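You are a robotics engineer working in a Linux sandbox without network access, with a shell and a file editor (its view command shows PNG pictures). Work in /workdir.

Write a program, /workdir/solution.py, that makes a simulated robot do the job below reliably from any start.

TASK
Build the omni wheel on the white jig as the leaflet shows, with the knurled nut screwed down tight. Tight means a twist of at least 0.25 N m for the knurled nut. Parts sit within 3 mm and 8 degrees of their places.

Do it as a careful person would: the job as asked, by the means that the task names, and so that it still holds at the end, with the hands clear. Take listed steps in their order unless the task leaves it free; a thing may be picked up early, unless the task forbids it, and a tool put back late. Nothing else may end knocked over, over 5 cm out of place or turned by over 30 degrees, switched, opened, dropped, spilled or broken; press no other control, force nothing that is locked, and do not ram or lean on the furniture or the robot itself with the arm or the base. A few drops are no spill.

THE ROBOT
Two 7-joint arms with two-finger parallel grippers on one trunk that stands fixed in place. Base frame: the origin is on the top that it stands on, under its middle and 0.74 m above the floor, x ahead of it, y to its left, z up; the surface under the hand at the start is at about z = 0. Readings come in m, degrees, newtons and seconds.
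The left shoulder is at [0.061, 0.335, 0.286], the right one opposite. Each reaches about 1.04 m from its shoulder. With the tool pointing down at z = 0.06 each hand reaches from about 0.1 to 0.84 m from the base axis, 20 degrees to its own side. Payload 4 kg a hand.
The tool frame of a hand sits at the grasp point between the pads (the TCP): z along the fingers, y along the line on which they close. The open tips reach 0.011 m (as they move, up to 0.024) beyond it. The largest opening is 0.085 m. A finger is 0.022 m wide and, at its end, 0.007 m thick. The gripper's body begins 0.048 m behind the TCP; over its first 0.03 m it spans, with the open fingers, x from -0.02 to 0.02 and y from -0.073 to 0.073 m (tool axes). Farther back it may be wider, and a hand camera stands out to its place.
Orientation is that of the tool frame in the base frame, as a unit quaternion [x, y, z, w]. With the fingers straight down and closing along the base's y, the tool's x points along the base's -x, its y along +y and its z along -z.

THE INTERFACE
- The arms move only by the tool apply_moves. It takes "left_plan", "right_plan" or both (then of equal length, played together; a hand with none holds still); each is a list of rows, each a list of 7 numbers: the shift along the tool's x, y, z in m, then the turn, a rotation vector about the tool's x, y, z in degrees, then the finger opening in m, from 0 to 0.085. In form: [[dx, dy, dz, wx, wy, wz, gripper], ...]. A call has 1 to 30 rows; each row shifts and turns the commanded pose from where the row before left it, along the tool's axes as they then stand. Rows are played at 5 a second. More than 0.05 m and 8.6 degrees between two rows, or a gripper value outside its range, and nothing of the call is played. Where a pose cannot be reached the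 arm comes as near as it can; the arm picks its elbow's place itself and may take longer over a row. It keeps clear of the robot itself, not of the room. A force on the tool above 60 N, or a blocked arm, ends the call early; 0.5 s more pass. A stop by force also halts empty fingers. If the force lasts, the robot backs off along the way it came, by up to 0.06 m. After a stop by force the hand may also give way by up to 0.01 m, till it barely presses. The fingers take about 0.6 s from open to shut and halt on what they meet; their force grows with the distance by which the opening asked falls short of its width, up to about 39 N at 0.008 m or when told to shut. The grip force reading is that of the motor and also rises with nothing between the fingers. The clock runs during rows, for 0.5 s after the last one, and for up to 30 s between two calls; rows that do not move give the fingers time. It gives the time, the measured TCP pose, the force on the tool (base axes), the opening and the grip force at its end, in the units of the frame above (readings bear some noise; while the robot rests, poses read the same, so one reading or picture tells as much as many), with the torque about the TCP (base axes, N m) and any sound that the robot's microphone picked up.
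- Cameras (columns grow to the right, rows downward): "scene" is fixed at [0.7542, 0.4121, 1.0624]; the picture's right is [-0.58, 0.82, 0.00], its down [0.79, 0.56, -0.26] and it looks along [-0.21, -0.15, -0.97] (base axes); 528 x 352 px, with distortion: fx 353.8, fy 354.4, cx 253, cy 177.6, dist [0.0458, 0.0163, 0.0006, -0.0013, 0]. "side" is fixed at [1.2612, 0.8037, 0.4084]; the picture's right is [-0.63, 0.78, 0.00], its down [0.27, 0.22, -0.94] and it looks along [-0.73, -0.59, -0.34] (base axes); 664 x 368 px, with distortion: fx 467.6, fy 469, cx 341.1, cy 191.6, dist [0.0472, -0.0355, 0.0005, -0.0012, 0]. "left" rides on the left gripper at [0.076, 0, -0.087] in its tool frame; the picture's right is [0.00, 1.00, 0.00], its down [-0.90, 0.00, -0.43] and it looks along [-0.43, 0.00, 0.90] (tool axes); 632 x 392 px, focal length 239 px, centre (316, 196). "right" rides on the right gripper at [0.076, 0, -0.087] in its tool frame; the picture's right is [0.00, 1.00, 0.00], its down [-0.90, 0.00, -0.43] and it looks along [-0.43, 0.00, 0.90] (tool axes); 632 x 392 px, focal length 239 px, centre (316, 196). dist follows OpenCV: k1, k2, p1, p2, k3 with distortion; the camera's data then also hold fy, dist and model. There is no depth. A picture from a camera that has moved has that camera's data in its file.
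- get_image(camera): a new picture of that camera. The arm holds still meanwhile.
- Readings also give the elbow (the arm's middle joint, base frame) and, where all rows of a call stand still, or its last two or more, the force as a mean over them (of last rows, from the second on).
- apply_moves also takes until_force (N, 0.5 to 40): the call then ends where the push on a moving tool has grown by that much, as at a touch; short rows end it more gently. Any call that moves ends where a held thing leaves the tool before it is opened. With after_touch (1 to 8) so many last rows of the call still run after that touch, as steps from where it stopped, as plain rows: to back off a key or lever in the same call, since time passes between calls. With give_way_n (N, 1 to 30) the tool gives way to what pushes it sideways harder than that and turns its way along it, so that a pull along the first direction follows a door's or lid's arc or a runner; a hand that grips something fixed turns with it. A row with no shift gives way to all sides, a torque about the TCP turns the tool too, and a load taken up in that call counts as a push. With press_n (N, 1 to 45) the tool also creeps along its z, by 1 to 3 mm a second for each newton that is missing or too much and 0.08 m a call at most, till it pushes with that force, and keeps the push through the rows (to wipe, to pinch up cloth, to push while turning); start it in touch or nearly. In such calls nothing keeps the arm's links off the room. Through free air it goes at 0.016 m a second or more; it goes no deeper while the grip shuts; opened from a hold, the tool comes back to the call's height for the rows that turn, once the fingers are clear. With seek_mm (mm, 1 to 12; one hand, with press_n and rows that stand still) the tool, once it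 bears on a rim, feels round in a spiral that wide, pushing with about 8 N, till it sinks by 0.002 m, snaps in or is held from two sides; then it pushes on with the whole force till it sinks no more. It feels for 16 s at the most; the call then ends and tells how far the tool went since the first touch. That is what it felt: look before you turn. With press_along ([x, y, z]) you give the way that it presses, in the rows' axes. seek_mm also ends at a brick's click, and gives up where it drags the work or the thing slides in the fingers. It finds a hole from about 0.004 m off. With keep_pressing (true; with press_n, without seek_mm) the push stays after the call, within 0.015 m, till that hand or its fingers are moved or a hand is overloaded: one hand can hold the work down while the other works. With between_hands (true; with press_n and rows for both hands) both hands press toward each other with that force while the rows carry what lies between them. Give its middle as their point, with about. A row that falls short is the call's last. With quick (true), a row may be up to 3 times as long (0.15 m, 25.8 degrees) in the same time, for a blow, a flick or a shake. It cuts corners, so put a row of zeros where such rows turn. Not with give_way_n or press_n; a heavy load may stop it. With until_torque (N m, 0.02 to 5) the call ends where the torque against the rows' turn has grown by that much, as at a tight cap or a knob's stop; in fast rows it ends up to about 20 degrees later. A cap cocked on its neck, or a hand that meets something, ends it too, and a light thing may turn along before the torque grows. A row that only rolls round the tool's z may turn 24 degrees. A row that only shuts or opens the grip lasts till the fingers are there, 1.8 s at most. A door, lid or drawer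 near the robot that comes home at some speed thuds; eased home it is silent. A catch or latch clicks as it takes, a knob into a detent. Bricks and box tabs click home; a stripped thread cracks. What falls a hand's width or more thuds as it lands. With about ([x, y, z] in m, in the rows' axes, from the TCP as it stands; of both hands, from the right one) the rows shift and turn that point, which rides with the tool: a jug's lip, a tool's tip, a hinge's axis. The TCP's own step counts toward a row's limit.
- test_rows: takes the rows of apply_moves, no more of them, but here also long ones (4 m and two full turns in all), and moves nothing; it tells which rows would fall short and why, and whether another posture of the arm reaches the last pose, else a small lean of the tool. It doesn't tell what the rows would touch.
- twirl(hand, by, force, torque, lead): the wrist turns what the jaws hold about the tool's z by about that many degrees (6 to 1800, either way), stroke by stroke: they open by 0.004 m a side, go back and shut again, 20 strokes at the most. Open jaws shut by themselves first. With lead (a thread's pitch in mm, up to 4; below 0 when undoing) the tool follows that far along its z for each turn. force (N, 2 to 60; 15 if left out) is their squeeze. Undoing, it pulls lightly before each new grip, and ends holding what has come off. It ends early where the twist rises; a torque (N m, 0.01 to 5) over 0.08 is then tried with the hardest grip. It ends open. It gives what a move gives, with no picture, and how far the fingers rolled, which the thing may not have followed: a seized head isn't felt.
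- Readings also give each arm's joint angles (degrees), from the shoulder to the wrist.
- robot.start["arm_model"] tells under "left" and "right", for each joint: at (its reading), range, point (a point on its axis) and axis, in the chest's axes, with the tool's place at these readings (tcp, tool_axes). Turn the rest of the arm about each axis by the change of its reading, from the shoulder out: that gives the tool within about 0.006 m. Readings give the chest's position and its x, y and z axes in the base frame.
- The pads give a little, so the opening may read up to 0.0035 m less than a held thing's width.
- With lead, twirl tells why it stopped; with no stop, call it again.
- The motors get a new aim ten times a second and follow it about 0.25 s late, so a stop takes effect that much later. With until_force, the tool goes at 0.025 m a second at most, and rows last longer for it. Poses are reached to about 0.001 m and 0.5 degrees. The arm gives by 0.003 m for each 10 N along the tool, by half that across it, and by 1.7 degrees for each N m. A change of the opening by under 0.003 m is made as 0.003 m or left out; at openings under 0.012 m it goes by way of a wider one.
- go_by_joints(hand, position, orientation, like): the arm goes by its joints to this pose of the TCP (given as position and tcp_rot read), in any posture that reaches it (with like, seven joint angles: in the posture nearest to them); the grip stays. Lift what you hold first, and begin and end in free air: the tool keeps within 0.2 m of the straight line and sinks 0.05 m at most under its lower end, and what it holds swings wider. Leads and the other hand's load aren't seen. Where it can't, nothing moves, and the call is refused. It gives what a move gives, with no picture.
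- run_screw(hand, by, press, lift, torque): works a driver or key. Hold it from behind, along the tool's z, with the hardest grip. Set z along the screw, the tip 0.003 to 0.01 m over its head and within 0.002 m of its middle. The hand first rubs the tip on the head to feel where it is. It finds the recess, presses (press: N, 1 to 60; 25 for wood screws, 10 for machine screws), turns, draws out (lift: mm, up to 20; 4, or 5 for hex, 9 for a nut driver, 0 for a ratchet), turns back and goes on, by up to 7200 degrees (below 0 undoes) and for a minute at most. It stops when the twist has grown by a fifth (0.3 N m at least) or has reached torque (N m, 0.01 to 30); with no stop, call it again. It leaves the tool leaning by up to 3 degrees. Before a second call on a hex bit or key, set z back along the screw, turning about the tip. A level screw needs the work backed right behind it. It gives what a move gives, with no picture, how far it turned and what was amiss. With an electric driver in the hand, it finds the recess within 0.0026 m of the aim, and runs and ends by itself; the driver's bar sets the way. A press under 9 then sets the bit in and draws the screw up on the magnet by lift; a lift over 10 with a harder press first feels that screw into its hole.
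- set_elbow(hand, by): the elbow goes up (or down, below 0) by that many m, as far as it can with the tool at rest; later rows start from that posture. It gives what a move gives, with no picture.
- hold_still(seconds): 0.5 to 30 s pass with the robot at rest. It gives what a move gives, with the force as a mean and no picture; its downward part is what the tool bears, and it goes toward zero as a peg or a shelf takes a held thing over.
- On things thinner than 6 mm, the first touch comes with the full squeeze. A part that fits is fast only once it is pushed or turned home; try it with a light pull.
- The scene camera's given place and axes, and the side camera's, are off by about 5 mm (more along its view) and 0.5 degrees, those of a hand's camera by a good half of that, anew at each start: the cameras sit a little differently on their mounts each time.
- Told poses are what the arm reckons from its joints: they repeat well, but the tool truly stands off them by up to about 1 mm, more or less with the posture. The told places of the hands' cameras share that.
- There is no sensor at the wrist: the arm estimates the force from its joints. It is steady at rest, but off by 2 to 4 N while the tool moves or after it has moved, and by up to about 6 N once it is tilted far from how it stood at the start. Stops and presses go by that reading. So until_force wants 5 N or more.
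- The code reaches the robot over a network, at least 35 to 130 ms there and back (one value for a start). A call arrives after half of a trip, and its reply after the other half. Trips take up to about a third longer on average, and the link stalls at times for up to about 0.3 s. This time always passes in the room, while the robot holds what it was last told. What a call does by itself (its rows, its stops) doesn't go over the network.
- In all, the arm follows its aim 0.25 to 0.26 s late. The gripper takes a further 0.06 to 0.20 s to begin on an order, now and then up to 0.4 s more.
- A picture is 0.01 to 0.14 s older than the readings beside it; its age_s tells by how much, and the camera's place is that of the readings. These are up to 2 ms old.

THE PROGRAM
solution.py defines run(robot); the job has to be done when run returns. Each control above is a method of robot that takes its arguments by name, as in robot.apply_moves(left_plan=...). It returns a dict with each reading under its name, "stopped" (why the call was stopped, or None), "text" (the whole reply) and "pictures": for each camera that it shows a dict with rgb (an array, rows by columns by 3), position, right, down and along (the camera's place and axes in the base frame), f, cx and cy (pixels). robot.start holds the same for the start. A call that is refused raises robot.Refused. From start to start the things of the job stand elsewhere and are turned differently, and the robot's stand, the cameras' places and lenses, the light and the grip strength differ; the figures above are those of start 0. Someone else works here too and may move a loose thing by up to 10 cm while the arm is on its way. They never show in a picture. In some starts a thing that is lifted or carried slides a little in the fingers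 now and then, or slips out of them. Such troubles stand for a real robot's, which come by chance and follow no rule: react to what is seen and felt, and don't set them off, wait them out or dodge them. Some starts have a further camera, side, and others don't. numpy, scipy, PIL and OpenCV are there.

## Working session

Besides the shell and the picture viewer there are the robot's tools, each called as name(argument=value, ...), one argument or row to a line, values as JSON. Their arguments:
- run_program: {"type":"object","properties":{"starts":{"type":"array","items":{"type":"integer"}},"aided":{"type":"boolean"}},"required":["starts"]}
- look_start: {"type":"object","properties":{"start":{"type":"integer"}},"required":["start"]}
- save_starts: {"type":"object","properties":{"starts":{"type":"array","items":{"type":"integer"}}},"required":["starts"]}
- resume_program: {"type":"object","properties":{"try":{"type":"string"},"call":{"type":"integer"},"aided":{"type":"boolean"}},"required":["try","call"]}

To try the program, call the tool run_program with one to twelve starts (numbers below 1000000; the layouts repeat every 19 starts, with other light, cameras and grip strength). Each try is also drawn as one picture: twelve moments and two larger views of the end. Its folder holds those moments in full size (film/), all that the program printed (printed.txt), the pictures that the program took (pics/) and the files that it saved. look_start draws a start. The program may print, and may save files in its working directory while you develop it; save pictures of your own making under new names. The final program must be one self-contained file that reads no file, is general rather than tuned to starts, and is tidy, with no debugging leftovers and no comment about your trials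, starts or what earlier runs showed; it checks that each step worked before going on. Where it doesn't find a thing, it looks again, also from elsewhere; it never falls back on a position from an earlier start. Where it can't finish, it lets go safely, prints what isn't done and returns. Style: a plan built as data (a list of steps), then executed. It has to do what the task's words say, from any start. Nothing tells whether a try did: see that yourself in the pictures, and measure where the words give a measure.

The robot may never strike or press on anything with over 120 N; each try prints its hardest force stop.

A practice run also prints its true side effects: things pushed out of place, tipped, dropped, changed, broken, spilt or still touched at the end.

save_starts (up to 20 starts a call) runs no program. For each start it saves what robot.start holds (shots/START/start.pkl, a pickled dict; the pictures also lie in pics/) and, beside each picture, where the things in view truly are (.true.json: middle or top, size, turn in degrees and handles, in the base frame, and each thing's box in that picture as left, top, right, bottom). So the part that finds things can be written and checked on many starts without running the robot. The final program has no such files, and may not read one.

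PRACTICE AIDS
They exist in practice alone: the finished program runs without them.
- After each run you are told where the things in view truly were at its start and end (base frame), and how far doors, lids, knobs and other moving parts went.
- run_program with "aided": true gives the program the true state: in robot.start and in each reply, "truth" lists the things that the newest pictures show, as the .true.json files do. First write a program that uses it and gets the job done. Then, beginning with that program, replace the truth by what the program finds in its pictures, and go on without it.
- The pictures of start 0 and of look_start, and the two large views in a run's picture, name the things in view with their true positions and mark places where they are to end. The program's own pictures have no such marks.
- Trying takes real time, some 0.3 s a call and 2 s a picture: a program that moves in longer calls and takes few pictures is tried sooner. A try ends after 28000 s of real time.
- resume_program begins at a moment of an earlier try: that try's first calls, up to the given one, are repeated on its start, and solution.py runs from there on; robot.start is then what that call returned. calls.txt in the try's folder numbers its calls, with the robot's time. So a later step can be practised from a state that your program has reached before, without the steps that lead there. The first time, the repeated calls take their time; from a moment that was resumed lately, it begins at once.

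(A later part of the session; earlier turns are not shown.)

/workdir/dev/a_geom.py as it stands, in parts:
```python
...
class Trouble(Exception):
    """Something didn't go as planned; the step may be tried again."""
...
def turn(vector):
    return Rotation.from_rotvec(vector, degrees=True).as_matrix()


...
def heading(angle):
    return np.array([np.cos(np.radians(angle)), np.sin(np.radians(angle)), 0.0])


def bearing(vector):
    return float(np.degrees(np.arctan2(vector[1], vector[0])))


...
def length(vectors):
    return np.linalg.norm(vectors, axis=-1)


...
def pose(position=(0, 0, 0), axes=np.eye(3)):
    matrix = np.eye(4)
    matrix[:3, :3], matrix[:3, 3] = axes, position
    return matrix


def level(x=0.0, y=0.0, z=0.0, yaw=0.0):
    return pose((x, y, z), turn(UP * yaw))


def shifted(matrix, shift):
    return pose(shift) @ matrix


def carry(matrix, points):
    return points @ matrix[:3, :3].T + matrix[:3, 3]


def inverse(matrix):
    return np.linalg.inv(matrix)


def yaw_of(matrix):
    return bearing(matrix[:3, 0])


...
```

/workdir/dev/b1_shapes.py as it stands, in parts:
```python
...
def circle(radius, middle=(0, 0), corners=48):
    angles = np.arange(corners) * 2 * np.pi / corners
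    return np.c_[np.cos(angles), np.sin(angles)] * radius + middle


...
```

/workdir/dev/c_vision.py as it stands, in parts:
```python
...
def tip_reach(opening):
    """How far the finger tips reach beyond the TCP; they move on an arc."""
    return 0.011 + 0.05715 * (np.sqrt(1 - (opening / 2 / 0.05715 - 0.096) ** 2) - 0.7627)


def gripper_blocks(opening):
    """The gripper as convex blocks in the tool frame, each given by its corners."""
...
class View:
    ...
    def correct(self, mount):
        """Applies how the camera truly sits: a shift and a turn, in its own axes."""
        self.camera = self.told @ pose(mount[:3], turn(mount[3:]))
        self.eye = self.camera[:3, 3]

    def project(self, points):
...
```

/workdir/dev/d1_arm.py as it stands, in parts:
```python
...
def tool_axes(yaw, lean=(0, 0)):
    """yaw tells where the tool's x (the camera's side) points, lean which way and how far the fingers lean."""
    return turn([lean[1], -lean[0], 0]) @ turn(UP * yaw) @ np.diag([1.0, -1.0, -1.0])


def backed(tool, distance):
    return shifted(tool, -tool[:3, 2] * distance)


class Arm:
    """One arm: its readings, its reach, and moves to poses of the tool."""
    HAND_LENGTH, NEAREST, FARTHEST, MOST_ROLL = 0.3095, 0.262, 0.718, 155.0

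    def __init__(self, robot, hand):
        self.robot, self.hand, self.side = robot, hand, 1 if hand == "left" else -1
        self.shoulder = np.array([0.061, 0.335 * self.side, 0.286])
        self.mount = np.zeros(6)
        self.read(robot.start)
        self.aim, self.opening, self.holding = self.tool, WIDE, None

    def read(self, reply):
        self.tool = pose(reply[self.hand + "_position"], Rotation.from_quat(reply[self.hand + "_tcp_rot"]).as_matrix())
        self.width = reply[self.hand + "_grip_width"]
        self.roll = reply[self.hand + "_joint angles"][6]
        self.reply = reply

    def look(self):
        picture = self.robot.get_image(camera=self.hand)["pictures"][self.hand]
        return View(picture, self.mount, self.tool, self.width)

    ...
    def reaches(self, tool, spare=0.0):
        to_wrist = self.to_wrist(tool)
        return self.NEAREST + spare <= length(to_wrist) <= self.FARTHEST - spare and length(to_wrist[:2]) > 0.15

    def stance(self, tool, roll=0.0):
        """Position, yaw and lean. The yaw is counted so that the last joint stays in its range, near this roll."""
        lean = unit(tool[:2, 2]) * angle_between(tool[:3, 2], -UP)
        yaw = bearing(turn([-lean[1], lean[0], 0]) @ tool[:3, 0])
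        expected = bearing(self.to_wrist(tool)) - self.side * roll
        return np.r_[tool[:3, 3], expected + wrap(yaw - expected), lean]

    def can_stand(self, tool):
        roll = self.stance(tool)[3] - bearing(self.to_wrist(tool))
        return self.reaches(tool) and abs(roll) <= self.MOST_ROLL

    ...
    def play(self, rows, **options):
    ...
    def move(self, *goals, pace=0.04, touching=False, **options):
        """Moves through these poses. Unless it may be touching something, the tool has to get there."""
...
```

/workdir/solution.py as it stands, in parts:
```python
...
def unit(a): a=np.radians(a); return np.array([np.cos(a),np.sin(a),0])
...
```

```bash
cd /workdir; sed -i 's/0.3095, 0.262, 0.718, 155.0/0.3095, 0.262, 0.718, 115.0/' dev/d1_arm.py
cat > dev/d2_room.py <<'E'
# ---------------------------------------------------------------- the things on the table, and ways between them

class Thing:
    """A part or the jig. Once built in, it has a seat on another thing."""

    def __init__(self, kind, where):
        self.kind, self.shape, self.pose = kind, SHAPES[kind], where
        self.base = self.seat = None

    @property
    def place(self):
        return self.pose[:3, 3]

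    def cloud(self):
        return carry(self.pose, np.r_[self.shape.points[::2], self.shape.body])


class Solid:
    """Convex blocks that move with the tool."""

    def __init__(self, blocks):
        self.blocks, self.corners = blocks, np.concatenate(blocks)
        self.planes = [np.unique(ConvexHull(block).equations.round(6), axis=0) for block in blocks]

    def gap(self, tool, obstacles):
        """The least room left to the table and to obstacles (points, each with its own margin)."""
        local = carry(inverse(tool), obstacles[:, :3])
        near = ((local > self.corners.min(0) - 0.05) & (local < self.corners.max(0) + 0.05)).all(1)
        gaps = [((local[near] @ planes[:, :3].T + planes[:, 3]).max(1) - obstacles[near, 3]).min(initial=0.03)
                for planes in self.planes]
        return min(*gaps, carry(tool, self.corners)[:, 2].min())


@functools.lru_cache(maxsize=None)
def bare_hand(opening):
    camera, wrist = box((0.03, 0.1), (-0.03, 0.03), (-0.125, -0.072), 1), box((-0.045, 0.045), (-0.045, 0.045), (-0.35, -0.085), 1)
    return Solid(gripper_blocks(opening) + [camera, wrist])


def hand_solid(opening, load=None):
    """The hand, and with it the outline of a load given as (shape, pose in the hand)."""
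    hand = bare_hand(round(opening, 3))
    if load is None:
        return hand
    (_, _, bottom), (_, _, top) = extent = load[0].extent
    outline = box(*extent.T, 1) if load[0] is SHAPES["roller"] else np.concatenate(
        [np.c_[circle(length(load[0].points[:, :2]).max(), corners=16), np.full(16, z)] for z in (bottom, top)])
    return Solid(hand.blocks + [carry(load[1], outline)])


def with_margin(points, margin):
    return np.c_[points, np.full(len(points), margin)]


ROBOT_POSTS = with_margin(np.r_[box((0.02, 0.02), (0, 0), (0, 0.5), 0.015), box((0.06, 0.06), (0.33, 0.33), (0, 0.25), 0.015),
                                box((0.06, 0.06), (-0.33, -0.33), (0, 0.25), 0.015)], 0.06)


class Room:
    """What is known of the table: things, the leaflet on its stand and the roller tray."""

    def __init__(self):
        self.things, self.leaflet, self.tray = [], np.zeros((0, 3)), np.zeros((0, 3))
        self.spots = np.zeros((0, 3))

    def loose(self, kind=None):
        return [thing for thing in self.things if thing.base is None and thing.kind != "jig" and kind in (None, thing.kind)]

    def built(self, kind=None):
        return [thing for thing in self.things if (thing.base or thing.kind == "jig") and kind in (None, thing.kind)]

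    def update(self, thing, where):
        """Notes a new pose of a thing, and of the rollers that it bears."""
        thing.pose = where
        for roller in self.built("roller"):
            if roller.base is thing:
                roller.pose = where @ roller.seat

    def around(self, thing):
        """The shapes and poses of the other things that may hide this one."""
        return [(other.shape, other.pose) for other in self.things
                if other is not thing and length(other.place - thing.place) < 0.16]

    def obstacles(self, without=None, tray=True):
        clouds = [thing.cloud() for thing in self.things if thing is not without] + [self.tray] * tray
        return np.r_[with_margin(np.concatenate(clouds + [np.zeros((0, 3))]), 0.0), with_margin(self.leaflet, 0.012), ROBOT_POSTS]

    def route(self, arm, goal, solid, without=None):
        """Goals for the arm that lead to this one, as low and as straight as the things in the way allow."""
        obstacles, ends = self.obstacles(without), (arm.aim, goal)
        end_gaps = [solid.gap(end, obstacles) for end in ends]

        def clear(tool):
            wanted = min(0.012, *(gap + 0.2 * length(tool[:3, 3] - end[:3, 3]) for gap, end in zip(end_gaps, ends)))
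            return arm.reaches(tool, spare=-0.006) and solid.gap(tool, obstacles) > wanted - 0.001

        start, end = arm.stance(arm.aim, arm.roll), arm.stance(goal)
        across = np.cross(UP, unit((end - start)[:3] * [1, 1, 0]))
        choices = [(height, detour) for height in np.arange(0.03, 0.36, 0.015) for detour in (0, 0.08, -0.08, 0.16, -0.16)]
        for height, detour in sorted(choices, key=lambda choice: choice[0] + abs(choice[1])):
            first, last = (shifted(tool, UP * max(0.0, height - tool[2, 3])) for tool in ends)
            half = (start + end) / 2
            half = pose((first[:3, 3] + last[:3, 3]) / 2 + across * detour, tool_axes(half[3], half[4:]))
            goals = [first] * int(height > start[2]) + [half] * (detour != 0) + [last] * int(height > end[2]) + [goal]
            if all(clear(tool) for tool in arm.way(goals, 0.012)):
                return goals
        raise Trouble("there is no free way")


E
cat > dev/e1_grips.py <<'E'
# ---------------------------------------------------------------- how each part is held and where it goes (mm)

Grip = namedtuple("Grip", "holds width top depth room release")
POCKET_HOLDS = [(10.4 * heading(36 + 72 * k), 36 + 72 * k + flip) for k in range(5) for flip in (0, 180)]
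ROUND_HOLDS = [(np.zeros(3), yaw) for yaw in range(0, 360, 15)]
GRIPS = {  # holds: points between the fingers, each with the way of the tool's x; room and release: extra opening
    "hub": Grip([(1.46 * heading(72 * k), 72 * k + flip) for k in range(5) for flip in (90, -90)], 28.5, 42, 20, 20, 12),
    "middle": Grip(POCKET_HOLDS, 48, 25, 12, 22, 8),
    "cover": Grip(POCKET_HOLDS, 48, 8, 6.3, 22, 4),
    "washer": Grip(ROUND_HOLDS, 41, 7.6, 5.9, 16, 10),
    "nut": Grip(ROUND_HOLDS, 37, 14, 10, 16, 10),
    "roller": Grip([(np.zeros(3), 90), (np.zeros(3), -90)], 23.8, 0, 5, 8, 6),
}


def grasps(thing):
    """Every pose of the tool that holds the thing, each with how far it is tilted."""
    grip = GRIPS[thing.kind]
    reach, depth = tip_reach(grip.width * MM), grip.depth * MM
    for point, way in grip.holds:
        yaw = yaw_of(thing.pose) + way
        for tilt in range(-30, 61, 3):
            if thing.kind == "roller":
                axes = tool_axes(yaw, heading(yaw + 90)[:2] * tilt)
                yield backed(pose(thing.place, axes), reach - depth), abs(tilt)
                continue
            # A tilted finger dips into the part with one corner; that corner's cut is centred on the hold.
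            axes, angle = tool_axes(yaw, heading(yaw)[:2] * tilt), np.radians(abs(tilt))
            behind = depth * np.tan(angle)
            ahead = min(0.022 / np.cos(angle) - behind, depth / max(np.tan(angle), 1e-6))
            sign = 1 if tilt >= 0 else -1
            corner = carry(thing.pose, (point + UP * (grip.top - grip.depth)) * MM) - sign * heading(yaw) * (ahead - behind) / 2
            yield backed(pose(corner + sign * 0.011 * axes[:, 0], axes), reach), abs(tilt)


Step = namedtuple("Step", "name kind base seat")


def roller_steps(base, first_pocket, height):
    return [Step(f"roller {k + 1} in the {base}", "roller", base,
                 level(yaw=first_pocket + 72 * k) @ level(49.65 * MM, 0, height * MM)) for k in range(5)]


PLAN = [
    Step("hub on the jig", "hub", "jig", level(z=20 * MM)),
    *roller_steps("hub", 0, 8.2),
    Step("middle plate on the hub", "middle", "hub", level(z=11.1 * MM)),
    *roller_steps("middle", 36, 22.1),
    Step("cover on the middle plate", "cover", "middle", level(z=25 * MM)),
    Step("washer on the stud", "washer", "hub", level(z=44.1 * MM)),
    Step("nut on the stud", "nut", "hub", level(z=51.7 * MM)),
]

Way = namedtuple("Way", "turns hover aside stages")
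FIFTHS, ANY_TURN = [level(yaw=72 * k) for k in range(5)], [level(yaw=yaw) for yaw in range(0, 360, 15)]
WAYS = {  # turns: poses on the seat that are alike; hover and aside: where to look from; stages: heights to feel at
    "hub": Way(FIFTHS, 25, 0, (12, 6, 0)),
    "roller": Way([pose(axes=turn([0, 18, 0])) @ level(yaw=yaw) for yaw in (0, 180)], 45, 0, (15, 9, 3, 0)),
    "middle": Way(FIFTHS, 64, 60, (54, 47, 34, 28, 12, 5, 0)),
    "cover": Way(FIFTHS, 40, 60, (29, 22, 12, 6, 3, 0)),
    "washer": Way(ANY_TURN, 32, 35, (21, 15, 8, 0)),
    "nut": Way(ANY_TURN, 25, 35, (14,)),
}


E
cat > dev/e2_job.py <<'E'
# ---------------------------------------------------------------- the job

class Job:
    GOOD_FIT = 0.3

    def __init__(self, robot):
        self.robot, self.room = robot, Room()
        self.arm = self.held = self.in_hand = None

    # ---- moving and measuring

    def load(self):
        return (self.held.shape, self.in_hand) if self.held else None

    def travel(self, goal, opening=None):
        arm = self.arm
        solid = hand_solid(max(arm.width, opening or 0), self.load())
        if opening is not None:
            arm.opening = opening
        arm.move(*self.room.route(arm, goal, solid, self.held))

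    def measure(self, view, thing, spread):
        """Fits a thing near its known pose, and notes the new one."""
        if self.held:
            self.held.pose = view.tool @ self.in_hand
        axes = turn(UP * yaw_of(thing.pose))
        fit = Fit([view], thing.shape, thing.pose, spread, axes, self.room.around(thing))
        note("measure", thing.kind, fit, view)
        if fit.quality < self.GOOD_FIT:
            return False
        self.room.update(thing, fit.pose)
        return True

    def measure_held(self, view):
        thing = self.held
        spread = (1, 0.4, 1, 0, 2, 0.5) if thing.kind == "roller" else (1.5, 1, 1.5, 1, 2, 1.5)
        fit = Fit([view], thing.shape, view.tool @ self.in_hand, spread, view.tool[:3, :3])
        note("held", thing.kind, fit, view, self.in_hand)
        if fit.quality < self.GOOD_FIT:
            raise Trouble(f"the {thing.kind} isn't seen in the hand")
        self.in_hand = inverse(view.tool) @ fit.pose

    def calibrate(self):
        """Finds how the hand's camera sits, from pictures of the jig taken from several sides."""
        arm, (jig,) = self.arm, self.room.built("jig")
        ahead, views = bearing(jig.place - arm.shoulder), []
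        for yaw, height, aside in ((105, 0.1, 0), (0, 0.17, 0.04), (0, 0.1, -0.03), (-105, 0.1, 0))[::arm.side]:
            self.travel(pose(jig.place + UP * height - heading(ahead + yaw) * aside, tool_axes(ahead + yaw)))
            views.append(arm.look())
        jig.pose = max((Fit(views[:1], jig.shape, jig.pose @ level(yaw=yaw), (4, 4, 4, 0, 0, 4)) for yaw in range(0, 72, 12)),
                       key=lambda fit: fit.quality).pose
        for spread in (4, 1):
            fits = [Fit([view], jig.shape, jig.pose, (spread, spread, spread, 0.3, 0.3, 1.5), others=self.room.around(jig))
                    for view in views]
            for fit in fits: note("calibrate", "jig", fit, fit.views[0])
            fits = [fit for fit in fits if fit.quality > self.GOOD_FIT]
            if len(fits) < 3:
                raise Trouble("the jig isn't seen well")
            arm.mount, jig.pose = camera_mount(fits)
        print("mount", (arm.mount * [1000, 1000, 1000, 1, 1, 1]).round(2), (jig.place * 1000).round(2), yaw_of(jig.pose))

    # ---- taking and putting down

    def best_grasp(self, thing):
        """The most upright grasp that the arm reaches and that is clear of other things, and its tilt."""
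        arm, grip = self.arm, GRIPS[thing.kind]
        solid = hand_solid((grip.width + grip.room) * MM)
        obstacles = self.room.obstacles(thing, tray=thing.kind != "roller")
        options = [(tool, tilt) for tool, tilt in grasps(thing) if arm.can_stand(tool)
                   and arm.reaches(backed(tool, 0.06)) and arm.reaches(shifted(tool, UP * 0.09))]
        for tool, tilt in sorted(options, key=lambda option: option[1] + arm.swing(option[0]) / 100):
            if solid.gap(tool, obstacles) > 0.001:
                return tool, tilt
        return None, None

    def choose(self, kind):
        """The loose part of this kind that is easiest to take."""
        (jig,) = self.room.built("jig")
        for thing in sorted(self.room.loose(kind), key=lambda thing: length(thing.place - jig.place)):
            if self.best_grasp(thing)[0] is not None:
                return thing
        raise Trouble(f"no {kind} can be taken")

    def take(self, thing):
        """Looks at a part from close by, grips it and lifts it. Returns the tilt of the grasp."""
        arm, grip = self.arm, GRIPS[thing.kind]
        tool, tilt = self.best_grasp(thing)
        for _ in range(3):
            if tool is None:
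                raise Trouble(f"the {thing.kind} can't be reached")
            self.travel(backed(tool, 0.06), (grip.width + grip.room) * MM)
            if not self.measure(arm.look(), thing, (3, 3, 0.3, 0, 0, 4 * (thing.kind not in ("washer", "nut")))):
                raise Trouble(f"the {thing.kind} isn't where it was")
            looked_from, (tool, tilt) = tool, self.best_grasp(thing)
            if tool is not None and length(tool[:3, 3] - looked_from[:3, 3]) < 0.015 and arm.swing(tool) < 15:
                break
        else:
            raise Trouble(f"the {thing.kind} doesn't stay put")
        arm.move(backed(tool, 0.025))
        for height in (0.008, 0.0):
            arm.move(backed(tool, height), pace=0.01, touching=True)
            say("down", height, arm, backed(tool, height))
            if (tool[:3, 3] - arm.tool[:3, 3]) @ tool[:3, 2] > height + 0.0025:
                arm.move(backed(tool, 0.06))
                raise Trouble(f"the fingers met something beside the {thing.kind}")
        in_hand = inverse(arm.tool) @ thing.pose
        arm.grip(0.0)
        say("gripped", thing.kind, arm, tool, tilt)
        if abs(arm.width - grip.width * MM) > 0.007:
            arm.grip((grip.width + grip.room) * MM)
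            arm.move(backed(tool, 0.06))
            raise Trouble(f"the fingers didn't close on the {thing.kind}")
        if thing.kind == "roller":
            in_hand = pose(in_hand[:3, 3] * [1, 0, 1], turn([180, 0, 0]) @ turn(UP * 90))
        self.held, self.in_hand, arm.holding = thing, in_hand, arm.width
        arm.move(shifted(tool, UP * 0.015), pace=0.008, touching=True)
        arm.move(shifted(tool, UP * 0.04), pace=0.015)
        return tilt

    def lower(self, tool, stages):
        """Lowers the held part stage by stage. Returns the height at which something held it up, if so."""
        arm = self.arm
        arm.move(shifted(tool, UP * stages[0] * MM), pace=0.02)
        for stage in stages[1:]:
            arm.move(shifted(tool, UP * stage * MM), pace=0.004, touching=True)
            say("lower", stage, arm, shifted(tool, UP * stage * MM))
            height = (arm.tool[2, 3] - tool[2, 3]) / MM
            if height > stage + 1.6:
                return height
        return None

    def let_go(self):
        arm, thing = self.arm, self.held
        thing.pose, self.held = arm.tool @ self.in_hand, None
        arm.grip(arm.width + GRIPS[thing.kind].release * MM)
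        say("let go", thing.kind, arm, arm.aim)
        arm.move(backed(arm.aim, 0.02), pace=0.007, touching=True)
        arm.move(backed(arm.aim, 0.04), pace=0.02)

    def put_aside(self):
        """Puts the held part down on a free piece of table that the upright hand reaches."""
        arm, thing = self.arm, self.held
        self.measure_held(arm.look())
        (jig,), obstacles = self.room.built("jig"), self.room.obstacles(thing)
        obstacles = obstacles[obstacles[:, 2] < 0.15]
        radius, lying = length(thing.shape.points[:, :2]).max(), arm.tool @ self.in_hand
        solid = hand_solid(arm.width + 0.01)
        for spot in sorted(self.room.spots, key=lambda spot: length(spot - thing.place)):
            upright = pose(spot, tool_axes(0))
            if not (all(arm.reaches(shifted(upright, UP * z), 0.02) for z in (0, 0.12))
                    and length(spot - jig.place) > radius + 0.1
                    and (length((obstacles[:, :3] - spot)[:, :2]) - obstacles[:, 3]).min() > radius + 0.025):
                continue
            swing = bearing(spot - arm.shoulder) - bearing(thing.place - arm.shoulder)
            tool = level(*spot, yaw_of(lying) + swing) @ inverse(self.in_hand)
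            if arm.can_stand(tool) and arm.reaches(shifted(tool, UP * 0.04)) and solid.gap(shifted(tool, UP * 0.03), obstacles) > 0.005:
                self.travel(shifted(tool, UP * 0.03))
                self.lower(tool, (6, 3, 0))
                self.let_go()
                thing.pose = level(*thing.place[:2], 0, yaw_of(thing.pose))
                return
        raise Trouble("there is no free place on the table")

    def make_room(self):
        """Moves away the loose parts that lie where the wheel or the fingers will be."""
        (jig,) = self.room.built("jig")
        for thing in self.room.loose():
            cloud = thing.cloud()
            apart = length((cloud - jig.place)[:, :2])
            if thing.kind not in ("hub", "roller") and (apart < np.where(cloud[:, 2] > 0.015, 0.085, 0.066)).any():
                self.take(thing)
                self.put_aside()

    # ---- building

    def tool_on(self, seat, way):
        """The pose of the tool that puts the held part on a seat with the least turning of the hand."""
        tools = [seat @ alike @ inverse(self.in_hand) for alike in way.turns]
        solid, obstacles = hand_solid(self.arm.width), with_margin(self.room.leaflet, 0.005)
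        tools = [tool for tool in tools if self.arm.can_stand(tool) and solid.gap(tool, obstacles) > 0]
        if not tools:
            raise Trouble(f"the {self.held.kind} can't be brought to its place")
        return min(tools, key=self.arm.swing)

    def fit_in(self, step):
        arm, way, (base,) = self.arm, WAYS[step.kind], self.room.built(step.base)
        for nudge in NUDGES[step.kind]:
            tool = self.tool_on(base.pose @ step.seat, way)
            self.travel(shifted(tool, (UP * way.hover - heading(yaw_of(tool)) * way.aside) * MM))
            view = arm.look()
            self.measure_held(view)
            if not self.measure(view, base, (1, 1, 0.4, 0.1, 0.1, 0.3 if step.base == "jig" else 2)):
                raise Trouble(f"the {base.kind} isn't seen")
            seat = base.pose @ step.seat
            seat = level(*seat[:3, 3], yaw_of(seat))
            tool = self.tool_on(seat @ level(nudge[0] * MM, nudge[1] * MM, 0, nudge[2]), way)
            if way.aside:
                arm.move(shifted(tool, UP * way.hover * MM))
            if self.lower(tool, way.stages) is None:
                return tool
            arm.move(shifted(tool, UP * way.hover * MM), pace=0.01)
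        raise Trouble(f"the {step.kind} doesn't go in")

    def do(self, step):
        arm, (base,) = self.arm, self.room.built(step.base)
        self.make_room()
        thing = self.choose(step.kind)
        while self.take(thing) > 0 and step.kind != "roller":
            self.put_aside()
        tool = self.fit_in(step)
        if step.kind == "nut":
            self.screw_down(tool)
        self.let_go()
        thing.pose = base.pose @ step.seat if step.kind == "roller" else level(*(base.pose @ step.seat)[:3, 3], yaw_of(thing.pose))
        thing.base, thing.seat = base, step.seat
        view = arm.look()
        if step.kind == "roller":
            self.measure(view, base, (1, 1, 0.4, 0.1, 0.1, 2))
            seat = thing.pose
            self.measure(view, thing, (2, 2, 1, 3, 0, 3))
            print("   seat miss", (carry(inverse(seat), thing.place) * 1000).round(2))
            thing.pose = seat
        else:
            self.measure(view, thing, (1, 1, 1, 0.5, 0.5, 2))
        show_truth(self, thing)

    def screw_down(self, tool):
        pass


NUDGES = {kind: [(0, 0, 0), (0, 0, 0)] for kind in WAYS}


def camera_mount(fits):
    """The camera's mounting and the jig's pose that agree best with the edges found in all these fits."""
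    def misses(values):
        mount, where = values[:6] * [MM, MM, MM, 1, 1, 1], level(*values[6:9] * MM, values[9])
        rows = [values[:3] / 3, values[3:6] / 0.3, [values[8] / 0.1]]
        for fit in fits:
            (edges,) = fit.edges
            edges.view.correct(mount)
            off = ((edges.view.project(carry(where, edges.local)) - edges.pixels) * edges.across).sum(1)
            rows.append((off - fit.target) * np.sqrt(fit.weight) * 0.5)
        return np.concatenate(rows)

    first = np.r_[np.zeros(6), fits[0].pose[:3, 3] / MM, yaw_of(fits[0].pose)]
    values = least_squares(misses, first, x_scale="jac").x
    misses(values)
    return values[:6] * [MM, MM, MM, 1, 1, 1], level(*values[6:9] * MM, values[9])


E
cat > dev/z_truth.py <<'E'
# ---- dev only
import pickle, time
np.set_printoptions(suppress=True, linewidth=200)
KINDS = {"hub plate": "hub", "middle plate": "middle", "cover plate": "cover", "thrust washer": "washer", "knurled nut": "nut", "wheel roller": "roller"}
_N = [0]; _SEEN = {}
def note(what, kind, fit, view, before=None):
    if id(view) not in _SEEN:
        _N[0] += 1; _SEEN[id(view)] = (_N[0], view)
        pickle.dump(dict(rgb=view.rgb.astype(np.uint8), told=view.told, camera=view.camera, focal=view.focal, centre=view.centre, tool=view.tool, opening=view.opening), open(f"v{_N[0]:03d}.pkl", "wb"))
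    n = _SEEN[id(view)][0]
    pickle.dump((kind, fit.guess, fit.pose, fit.spread, fit.axes, [(next(k for k in SHAPES if SHAPES[k] is s), p) for s, p in fit.others]), open(f"v{n:03d}_{what}_{kind}.fit", "wb"))
    T = fit.pose
    print(f"  v{n} {what} {kind} {(T[:3,3]*1000).round(1)} yaw {yaw_of(T):.1f} d {(fit.state*fit.spread*[1000,1000,1000,1,1,1]).round(1)} q {fit.quality:.2f} n {fit.count}")
def say(what, arg, arm, goal, *more):
    print(f"    {what} {arg} {more} err {((arm.tool[:3,3]-goal[:3,3])*1000).round(1)} F {arm.reply[arm.hand+'_force']} w {arm.width} t {arm.reply['t']}", np.round(arm.reply[arm.hand+'_joint angles']).astype(int) if what in('gripped','let go') else '')
def show_truth(job, thing):
    for t in job.robot.get_image(camera=job.arm.hand).get("truth", []):
        if KINDS.get(t["name"]) == thing.kind and length(np.array(t["centre"][:2]) - thing.place[:2]) < 0.03:
            print("   TRUE", t["name"], t["centre"], t["yaw"], t["tilt"], t["foot_top_z"])
def truth_survey(job):
    truth = job.robot.start["truth"]; room = job.room; room.things = []
    truth = truth["things"] if isinstance(truth, dict) else truth
    for t in truth:
        if t["name"] == "leaflet":
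            T = level(*t["centre"][:2], 0, t["yaw"]); s = np.linspace(0, 1, 30)
            face = np.concatenate([np.c_[np.full(30, x), -0.0965 + 0.135 * s, 0.265 * s] for x in np.linspace(-0.21, 0.21, 43)])
            room.leaflet = carry(T, np.r_[face, box((-0.21, 0.21), (0.04, 0.0965), (0, 0.2), 0.02)])
        elif t["name"] in KINDS:
            k = KINDS[t["name"]]
            room.things.append(Thing(k, level(*t["centre"][:2], 0.018 if k == "roller" else 0, t["yaw"] if k != "roller" else 0)))
    R = np.array([t.place for t in room.loose("roller")]); print(len(R), "rollers")
    room.tray = box((R[:, 0].min() - 0.03, R[:, 0].max() + 0.03), (R[:, 1].min() - 0.035, R[:, 1].max() + 0.035), (0, 0.02), 0.01)
    side = np.sign(R[0, 1])
    x = R[:, 0].max() + 0.138 if side > 0 else R[:, 0].min() - 0.138
    room.things.append(Thing("jig", level(x, 0.2 * side, 0, 180)))
    room.spots = box((0.15, 1.0), (-0.31, 0.31), (0, 0), 0.02)
    return "left" if side > 0 else "right"
def run(robot):
    job = Job(robot); t0 = time.time()
    hand = truth_survey(job)
    job.arm = Arm(robot, hand); idle = Arm(robot, "right" if hand == "left" else "left")
    idle.move(pose((0.376, 0.17 * idle.side, 0.45), idle.tool[:3, :3]))
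    job.calibrate()
    for step in PLAN:
        print("STEP", step.name)
        job.do(step)
E
cat > dev/build.sh <<'E'
#!/bin/sh
cd /workdir/dev; cat [a-e]*_*.py "$@" > ../solution.py; python3 -m py_compile ../solution.py
E
chmod +x dev/build.sh; dev/build.sh z_truth.py; wc -l solution.py
cat > dev/fake.py <<'E'
# dry run of the planner without a robot
import sys; sys.path.insert(0,'dev')
from lib import *
exec(open('dev/z_truth.py').read())
class R: pass
def mk(s):
    r=R(); r.start=pickle.load(open(f'shots/{s}/start.pkl','rb')); T=[]
    for f in glob.glob(f'shots/{s}/pics/*.true.json'):
        for t in json.load(open(f))['things']:
            if t['centre'] not in [u['centre'] for u in T]: T.append(t)
    r.start['truth']=T; job=Job(r); job.arm=Arm(r,truth_survey(job)); return job
if __name__=='__main__':
  for s in range(19):
    job=mk(s); t=time.time(); out=[]
    for k in ('hub','middle','cover','washer','nut'):
        th=job.room.loose(k)[0]; tool,tilt=job.best_grasp(th); out.append((k,tilt))
        if tool is not None:
            try: out.append(len(job.room.route(job.arm,backed(tool,0.06),hand_solid(0.07))))
            except Trouble as e: out.append('NOWAY')
    for i in range(10):
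        try: th=job.choose('roller')
        except Trouble as e: out.append('X'); break
        out.append(job.best_grasp(th)[1]); job.room.things.remove(th)
    print(s,out,'%.1fs'%(time.time()-t))
E
python3 dev/fake.py | grep -v rollers
```

```text
962 solution.py
0 [('hub', 0), 1, ('middle', 0), 1, ('cover', 30), 1, ('washer', 18), 1, ('nut', 0), 1, 0, 0, 0, 0, 0, 9, 12, 18, 21, 33] 0.8s
1 [('hub', 0), 1, ('middle', 0), 1, ('cover', 18), 1, ('washer', 9), 1, ('nut', 33), 1, 0, 0, 0, 0, 0, 9, 12, 18, 21, 33] 0.8s
2 [('hub', 0), 1, ('middle', 0), 1, ('cover', 39), 1, ('washer', 12), 1, ('nut', 33), 1, 0, 0, 0, 0, 0, 9, 12, 18, 21, 33] 0.8s
3 [('hub', 0), 1, ('middle', 0), 1, ('cover', 12), 1, ('washer', 0), 1, ('nut', 18), 1, 0, 0, 0, 0, 0, 0, 9, 6, 18, 15] 0.8s
4 [('hub', 0), 1, ('middle', 0), 1, ('cover', 33), 1, ('washer', 0), 1, ('nut', 0), 1, 0, 0, 0, 0, 0, 9, 12, 18, 21, 33] 0.8s
5 [('hub', 0), 1, ('middle', 18), 1, ('cover', 3), 1, ('washer', 0), 1, ('nut', 48), 1, 0, 0, 0, 0, 0, 9, 12, 18, 21, 33] 0.8s
6 [('hub', 0), 1, ('middle', 0), 1, ('cover', 0), 1, ('washer', 24), 1, ('nut', 42), 1, 0, 0, 0, 0, 0, 9, 12, 18, 21, 33] 0.8s
7 [('hub', 0), 1, ('middle', 0), 1, ('cover', 21), 'NOWAY', ('washer', 21), 1, ('nut', 0), 1, 0, 0, 0, 0, 0, 0, 9, 6, 18, 15] 4.6s
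8 [('hub', 0), 1, ('middle', 0), 1, ('cover', 30), 1, ('washer', 18), 1, ('nut', 3), 1, 0, 0, 0, 0, 0, 9, 12, 18, 21, 33] 0.8s
9 [('hub', 0), 1, ('middle', 0), 1, ('cover', 27), 1, ('washer', 0), 1, ('nut', 42), 1, 0, 0, 0, 0, 0, 9, 12, 18, 21, 33] 0.9s
10 [('hub', 0), 1, ('middle', 0), 1, ('cover', 36), 1, ('washer', 21), 1, ('nut', 21), 1, 0, 0, 0, 0, 0, 9, 12, 18, 21, 33] 0.8s
11 [('hub', 0), 1, ('middle', 0), 1, ('cover', 15), 1, ('washer', 45), 1, ('nut', 39), 1, 0, 0, 0, 0, 0, 9, 12, 18, 21, 33] 0.8s
12 [('hub', 0), 1, ('middle', 0), 1, ('cover', 21), 1, ('washer', 45), 1, ('nut', 3), 1, 0, 0, 0, 0, 0, 0, 3, 9, 12, 21] 0.8s
13 [('hub', 0), 1, ('middle', 0), 1, ('cover', 39), 1, ('washer', 0), 1, ('nut', 39), 'NOWAY', 0, 0, 0, 0, 0, 9, 12, 18, 21, 33] 9.2s
14 [('hub', 0), 1, ('middle', 6), 1, ('cover', 3), 1, ('washer', 36), 1, ('nut', 48), 1, 0, 0, 0, 0, 0, 9, 12, 18, 21, 33] 1.0s
15 [('hub', 0), 1, ('middle', 6), 1, ('cover', 0), 1, ('washer', 27), 1, ('nut', 0), 1, 0, 0, 0, 0, 0, 9, 12, 18, 21, 33] 1.0s
16 [('hub', 0), 1, ('middle', 0), 1, ('cover', 18), 1, ('washer', 0), 1, ('nut', 24), 1, 0, 0, 0, 0, 0, 9, 12, 18, 21, 33] 1.1s
17 [('hub', 0), 1, ('middle', 0), 1, ('cover', 24), 1, ('washer', 9), 1, ('nut', 0), 1, 0, 0, 0, 0, 0, 9, 12, 18, 21, 33] 1.0s
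18 [('hub', 0), 1, ('middle', 0), 1, ('cover', 12), 1, ('washer', 51), 1, ('nut', 39), 1, 0, 0, 0, 0, 0, 9, 12, 18, 21, 33] 0.9s
```

```bash
cd /workdir; python3 - <<'E'
s=open('dev/d1_arm.py').read()
s=s.replace("0.3095, 0.262, 0.718, 115.0","0.3095, 0.252, 0.718, 115.0"); open('dev/d1_arm.py','w').write(s)
s=open('dev/e1_grips.py').read()
s=s.replace("range(-30, 61, 3)","range(-39, 61, 3)")
s=s.replace("""                yield backed(pose(thing.place, axes), reach - depth), abs(tilt)
""","""                yield backed(pose(thing.place, axes), reach - depth * (1 - abs(tilt) / 75)), abs(tilt)
""").replace("23.8, 0, 5, 8, 6)","23.8, 0, 6, 6.5, 6)")
open('dev/e1_grips.py','w').write(s)
s=open('dev/e2_job.py').read()
s=s.replace('''    def screw_down(self, tool):
        pass
''','''    def screw_down(self, tool):
        arm = self.arm
        print(arm.play([np.zeros(6)] * 8, press_n=5)); say("press", 0, arm, tool)
        print(arm.reply["text"])
        for sign in (-1, 1, 1):
            for k in range(2):
                print(arm.play([[0, 0, 0, 0, 0, 15 * sign]] * 3, press_n=5)); say("roll", sign, arm, tool)
        pickle.dump(arm.look().rgb, open("nut_a.pkl", "wb"))
        arm.holding = None
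        for k in range(3):
            reply = self.robot.twirl(hand=arm.hand, by=1080, force=15, torque=0.4, lead=1.75)
            arm.read(reply); arm.aim = arm.tool
            print(reply["text"][:600]); say("twirl", k, arm, tool)
''')
open('dev/e2_job.py','w').write(s)
E
dev/build.sh z_truth.py; python3 dev/fake.py | grep -v rollers | head -4
```

```text
0 [('hub', 0), 1, ('middle', 0), 1, ('cover', 30), 1, ('washer', 18), 1, ('nut', 0), 1, 0, 0, 0, 0, 0, 6, 9, 18, 18, 33] 0.8s
1 [('hub', 0), 1, ('middle', 0), 1, ('cover', 18), 1, ('washer', 9), 1, ('nut', 33), 1, 0, 0, 0, 0, 0, 6, 9, 18, 18, 33] 0.8s
2 [('hub', 0), 1, ('middle', 0), 1, ('cover', 39), 1, ('washer', 12), 1, ('nut', 33), 1, 0, 0, 0, 0, 0, 6, 9, 18, 18, 33] 0.9s
3 [('hub', 0), 1, ('middle', 0), 1, ('cover', 9), 1, ('washer', 0), 1, ('nut', 18), 1, 0, 0, 0, 0, 0, 0, 9, 6, 18, 15] 0.8s
```

run_program(
  starts=[6],
  aided=true,
)

```text
start 6: the program crashed; ended at 240 s after 204 calls; force stops 0; side effects: om roller8 is still touched; picture: runs/007_start6/film.png
truly, at the start (base frame, m): hub plate middle [0.491, 0.319, 0.031], turned -151.0 degrees; middle plate middle [0.471, 0.088, 0.013], turned 166.0 degrees; cover plate middle [0.72, 0.247, 0.004], turned -148.0 degrees; thrust washer middle [0.872, 0.147, 0.004], turned 16.0 degrees; wheel roller middle [0.365, 0.259, 0.018], turned 180.0 degrees; wheel roller middle [0.312, 0.259, 0.018], turned 180.0 degrees; wheel roller middle [0.261, 0.259, 0.018], turned 180.0 degrees; wheel roller middle [0.208, 0.259, 0.018], turned 180.0 degrees; wheel roller middle [0.156, 0.259, 0.018], turned 180.0 degrees; wheel roller middle [0.365, 0.175, 0.018], turned 180.0 degrees; wheel roller middle [0.312, 0.175, 0.018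], turned 180.0 degrees; wheel roller middle [0.261, 0.175, 0.018], turned 180.0 degrees; wheel roller middle [0.208, 0.175, 0.018], turned 180.0 degrees; wheel roller middle [0.156, 0.175, 0.018], turned 180.0 degrees; knurled nut middle [0.954, 0.076, 0.007], turned -49.0 degrees; leaflet middle [0.557, -0.176, 0.133], turned -178.0 degrees
truly, at the end (base frame, m): hub plate middle [0.507, 0.202, 0.051], turned -180.0 degrees; middle plate middle [0.505, 0.202, 0.044], turned -180.0 degrees; cover plate middle [0.72, 0.247, 0.004], turned -148.0 degrees; thrust washer middle [0.872, 0.147, 0.004], turned 16.0 degrees; wheel roller middle [0.49, 0.154, 0.028], turned -107.0 degrees; wheel roller middle [0.546, 0.232, 0.028], turned -144.0 degrees; wheel roller middle [0.464, 0.172, 0.053], turned 36.0 degrees; wheel roller middle [0.208, 0.259, 0.018], turned 180.0 degrees; wheel roller middle [0.156, 0.259, 0.018], turned 180.0 degrees; wheel roller middle [0.454, 0.201, 0.028], turned 180.0 degrees; wheel roller middle [0.546, 0.172, 0.028], turned 145.0 degrees; wheel roller middle [0.489, 0.25, 0.028], turned -72.0 degrees; wheel roller middle [0.523, 0.154, 0.101], turned -72.0 degrees; wheel roller middle [0.156, 0.175, 0.018], turned 180.0 degrees; knurled nut middle [0.954, 0.076, 0.007], turned -49.0 degrees; leaflet middle [0.557, -0.176, 0.133], turned -178.0 degrees
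e [505.3 200.9  31.4] yaw -179.8 d [ 0.5  0.8 -0.3  0.2 -0.1 -0.1] q 0.66 n 961
    lower 9 () err [ 0.2 -0.8  1.7] F [-2.1, -0.2, 4.1] w 0.0228 t 204.4 
  v30 held roller [464.8 171.9  98.2] yaw 36.6 d [-0.3 -0.1  0.2  0.   0.2 -0.1] q 0.51 n 133
  v30 measure middle [505.2 201.   31.6] yaw 179.9 d [ 0.1 -0.1  0.2  0.1 -0.  -0.3] q 0.65 n 980
    lower 9 () err [-0.4 -0.2 -0.1] F [-1.0, -0.8, -0.4] w 0.0232 t 209.5 
    lower 3 () err [-0.1 -0.2 -0.2] F [-0.6, -1.6, -0.4] w 0.0228 t 210.6 
    lower 0 () err [ 0.3 -0.2 -0.5] F [0.3, -1.1, -0.5] w 0.0228 t 211.6 
    let go roller () err [ 0.2 -0.2 -0.5] F [-0.2, -1.5, -0.4] w 0.0288 t 212.8 [ 23  36 -16 114  47  38 -22]
  v31 measure middle [505.  200.2  31.7] yaw -179.5 d [ 0.2  0.8  0.1  0.1 -0.   0.6] q 0.67 n 1063
  v31 measure roller [465.3 170.3  53.4] yaw -143.3 d [ 0.1  0.6 -0.3  2.3  0.   0.2] q 0.52 n 141
   seat miss [ 0.1   0.57 -0.28]
   TRUE wheel roller [0.465, 0.171, 0.053] 36.0 90 [0.039, 0.067]
STEP roller 2 in the middle
  v32 measure roller [208.1 175.2  17.8] yaw -0.9 d [ 0.1  0.2 -0.2  0.   0.  -0.9] q 0.50 n 199
    down 0.008 () err [-0.7 -0.1  0.6] F [-1.2, -0.2, 1.9] w 0.0284 t 219.8 
    down 0.0 () err [-0.7  0.2  0.5] F [-1.0, -0.7, 1.3] w 0.0284 t 220.8 
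    gripped roller (9,) err [-0.1 -0.3  0.5] F [1.0, -1.4, 0.9] w 0.0236 t 222.1 [ 14  34 -32 141  35  20  15]
  v33 held roller [520.4 154.2  99.2] yaw 109.2 d [-0.2 -0.3  0.1  0.   2.1 -0.6] q 0.45 n 138
  v33 measure middle [506.1 200.5  31.8] yaw -179.5 d [-1.1 -0.2  0.1 -0.1  0.1  0. ] q 0.65 n 986
    lower 9 () err [0.1 0.6 1.8] F [-1.1, -1.3, 2.6] w 0.0236 t 231.9 
  v34 held roller [521.1 152.9  99.2] yaw 108.7 d [-0.4  0.2  0.4  0.  -0.1 -0.5] q 0.49 n 138
  v34 measure middle [506.1 200.5  31.8] yaw -179.5 d [ 0.   0.   0.  -0.1  0.1  0. ] q 0.66 n 1002
    lower 9 () err [0.5 0.  1.2] F [-0.7, 0.1, 3.2] w 0.0236 t 237.0 
    lower 3 () err [ 1.2 -1.7  4.3] F [0.2, -1.9, 7.2] w 0.0236 t 238.2 
Traceback (most recent call last):
  File "solution.py", line 973, in run
    job.do(step)
    ~~~~~~^^^^^^
  File "solution.py", line 875, in do
    tool = self.fit_in(step)
  File "solution.py", line 867, in fit_in
    raise Trouble(f"the {step.kind} doesn't go in")
<run_path>.Trouble: the roller doesn't go in
```

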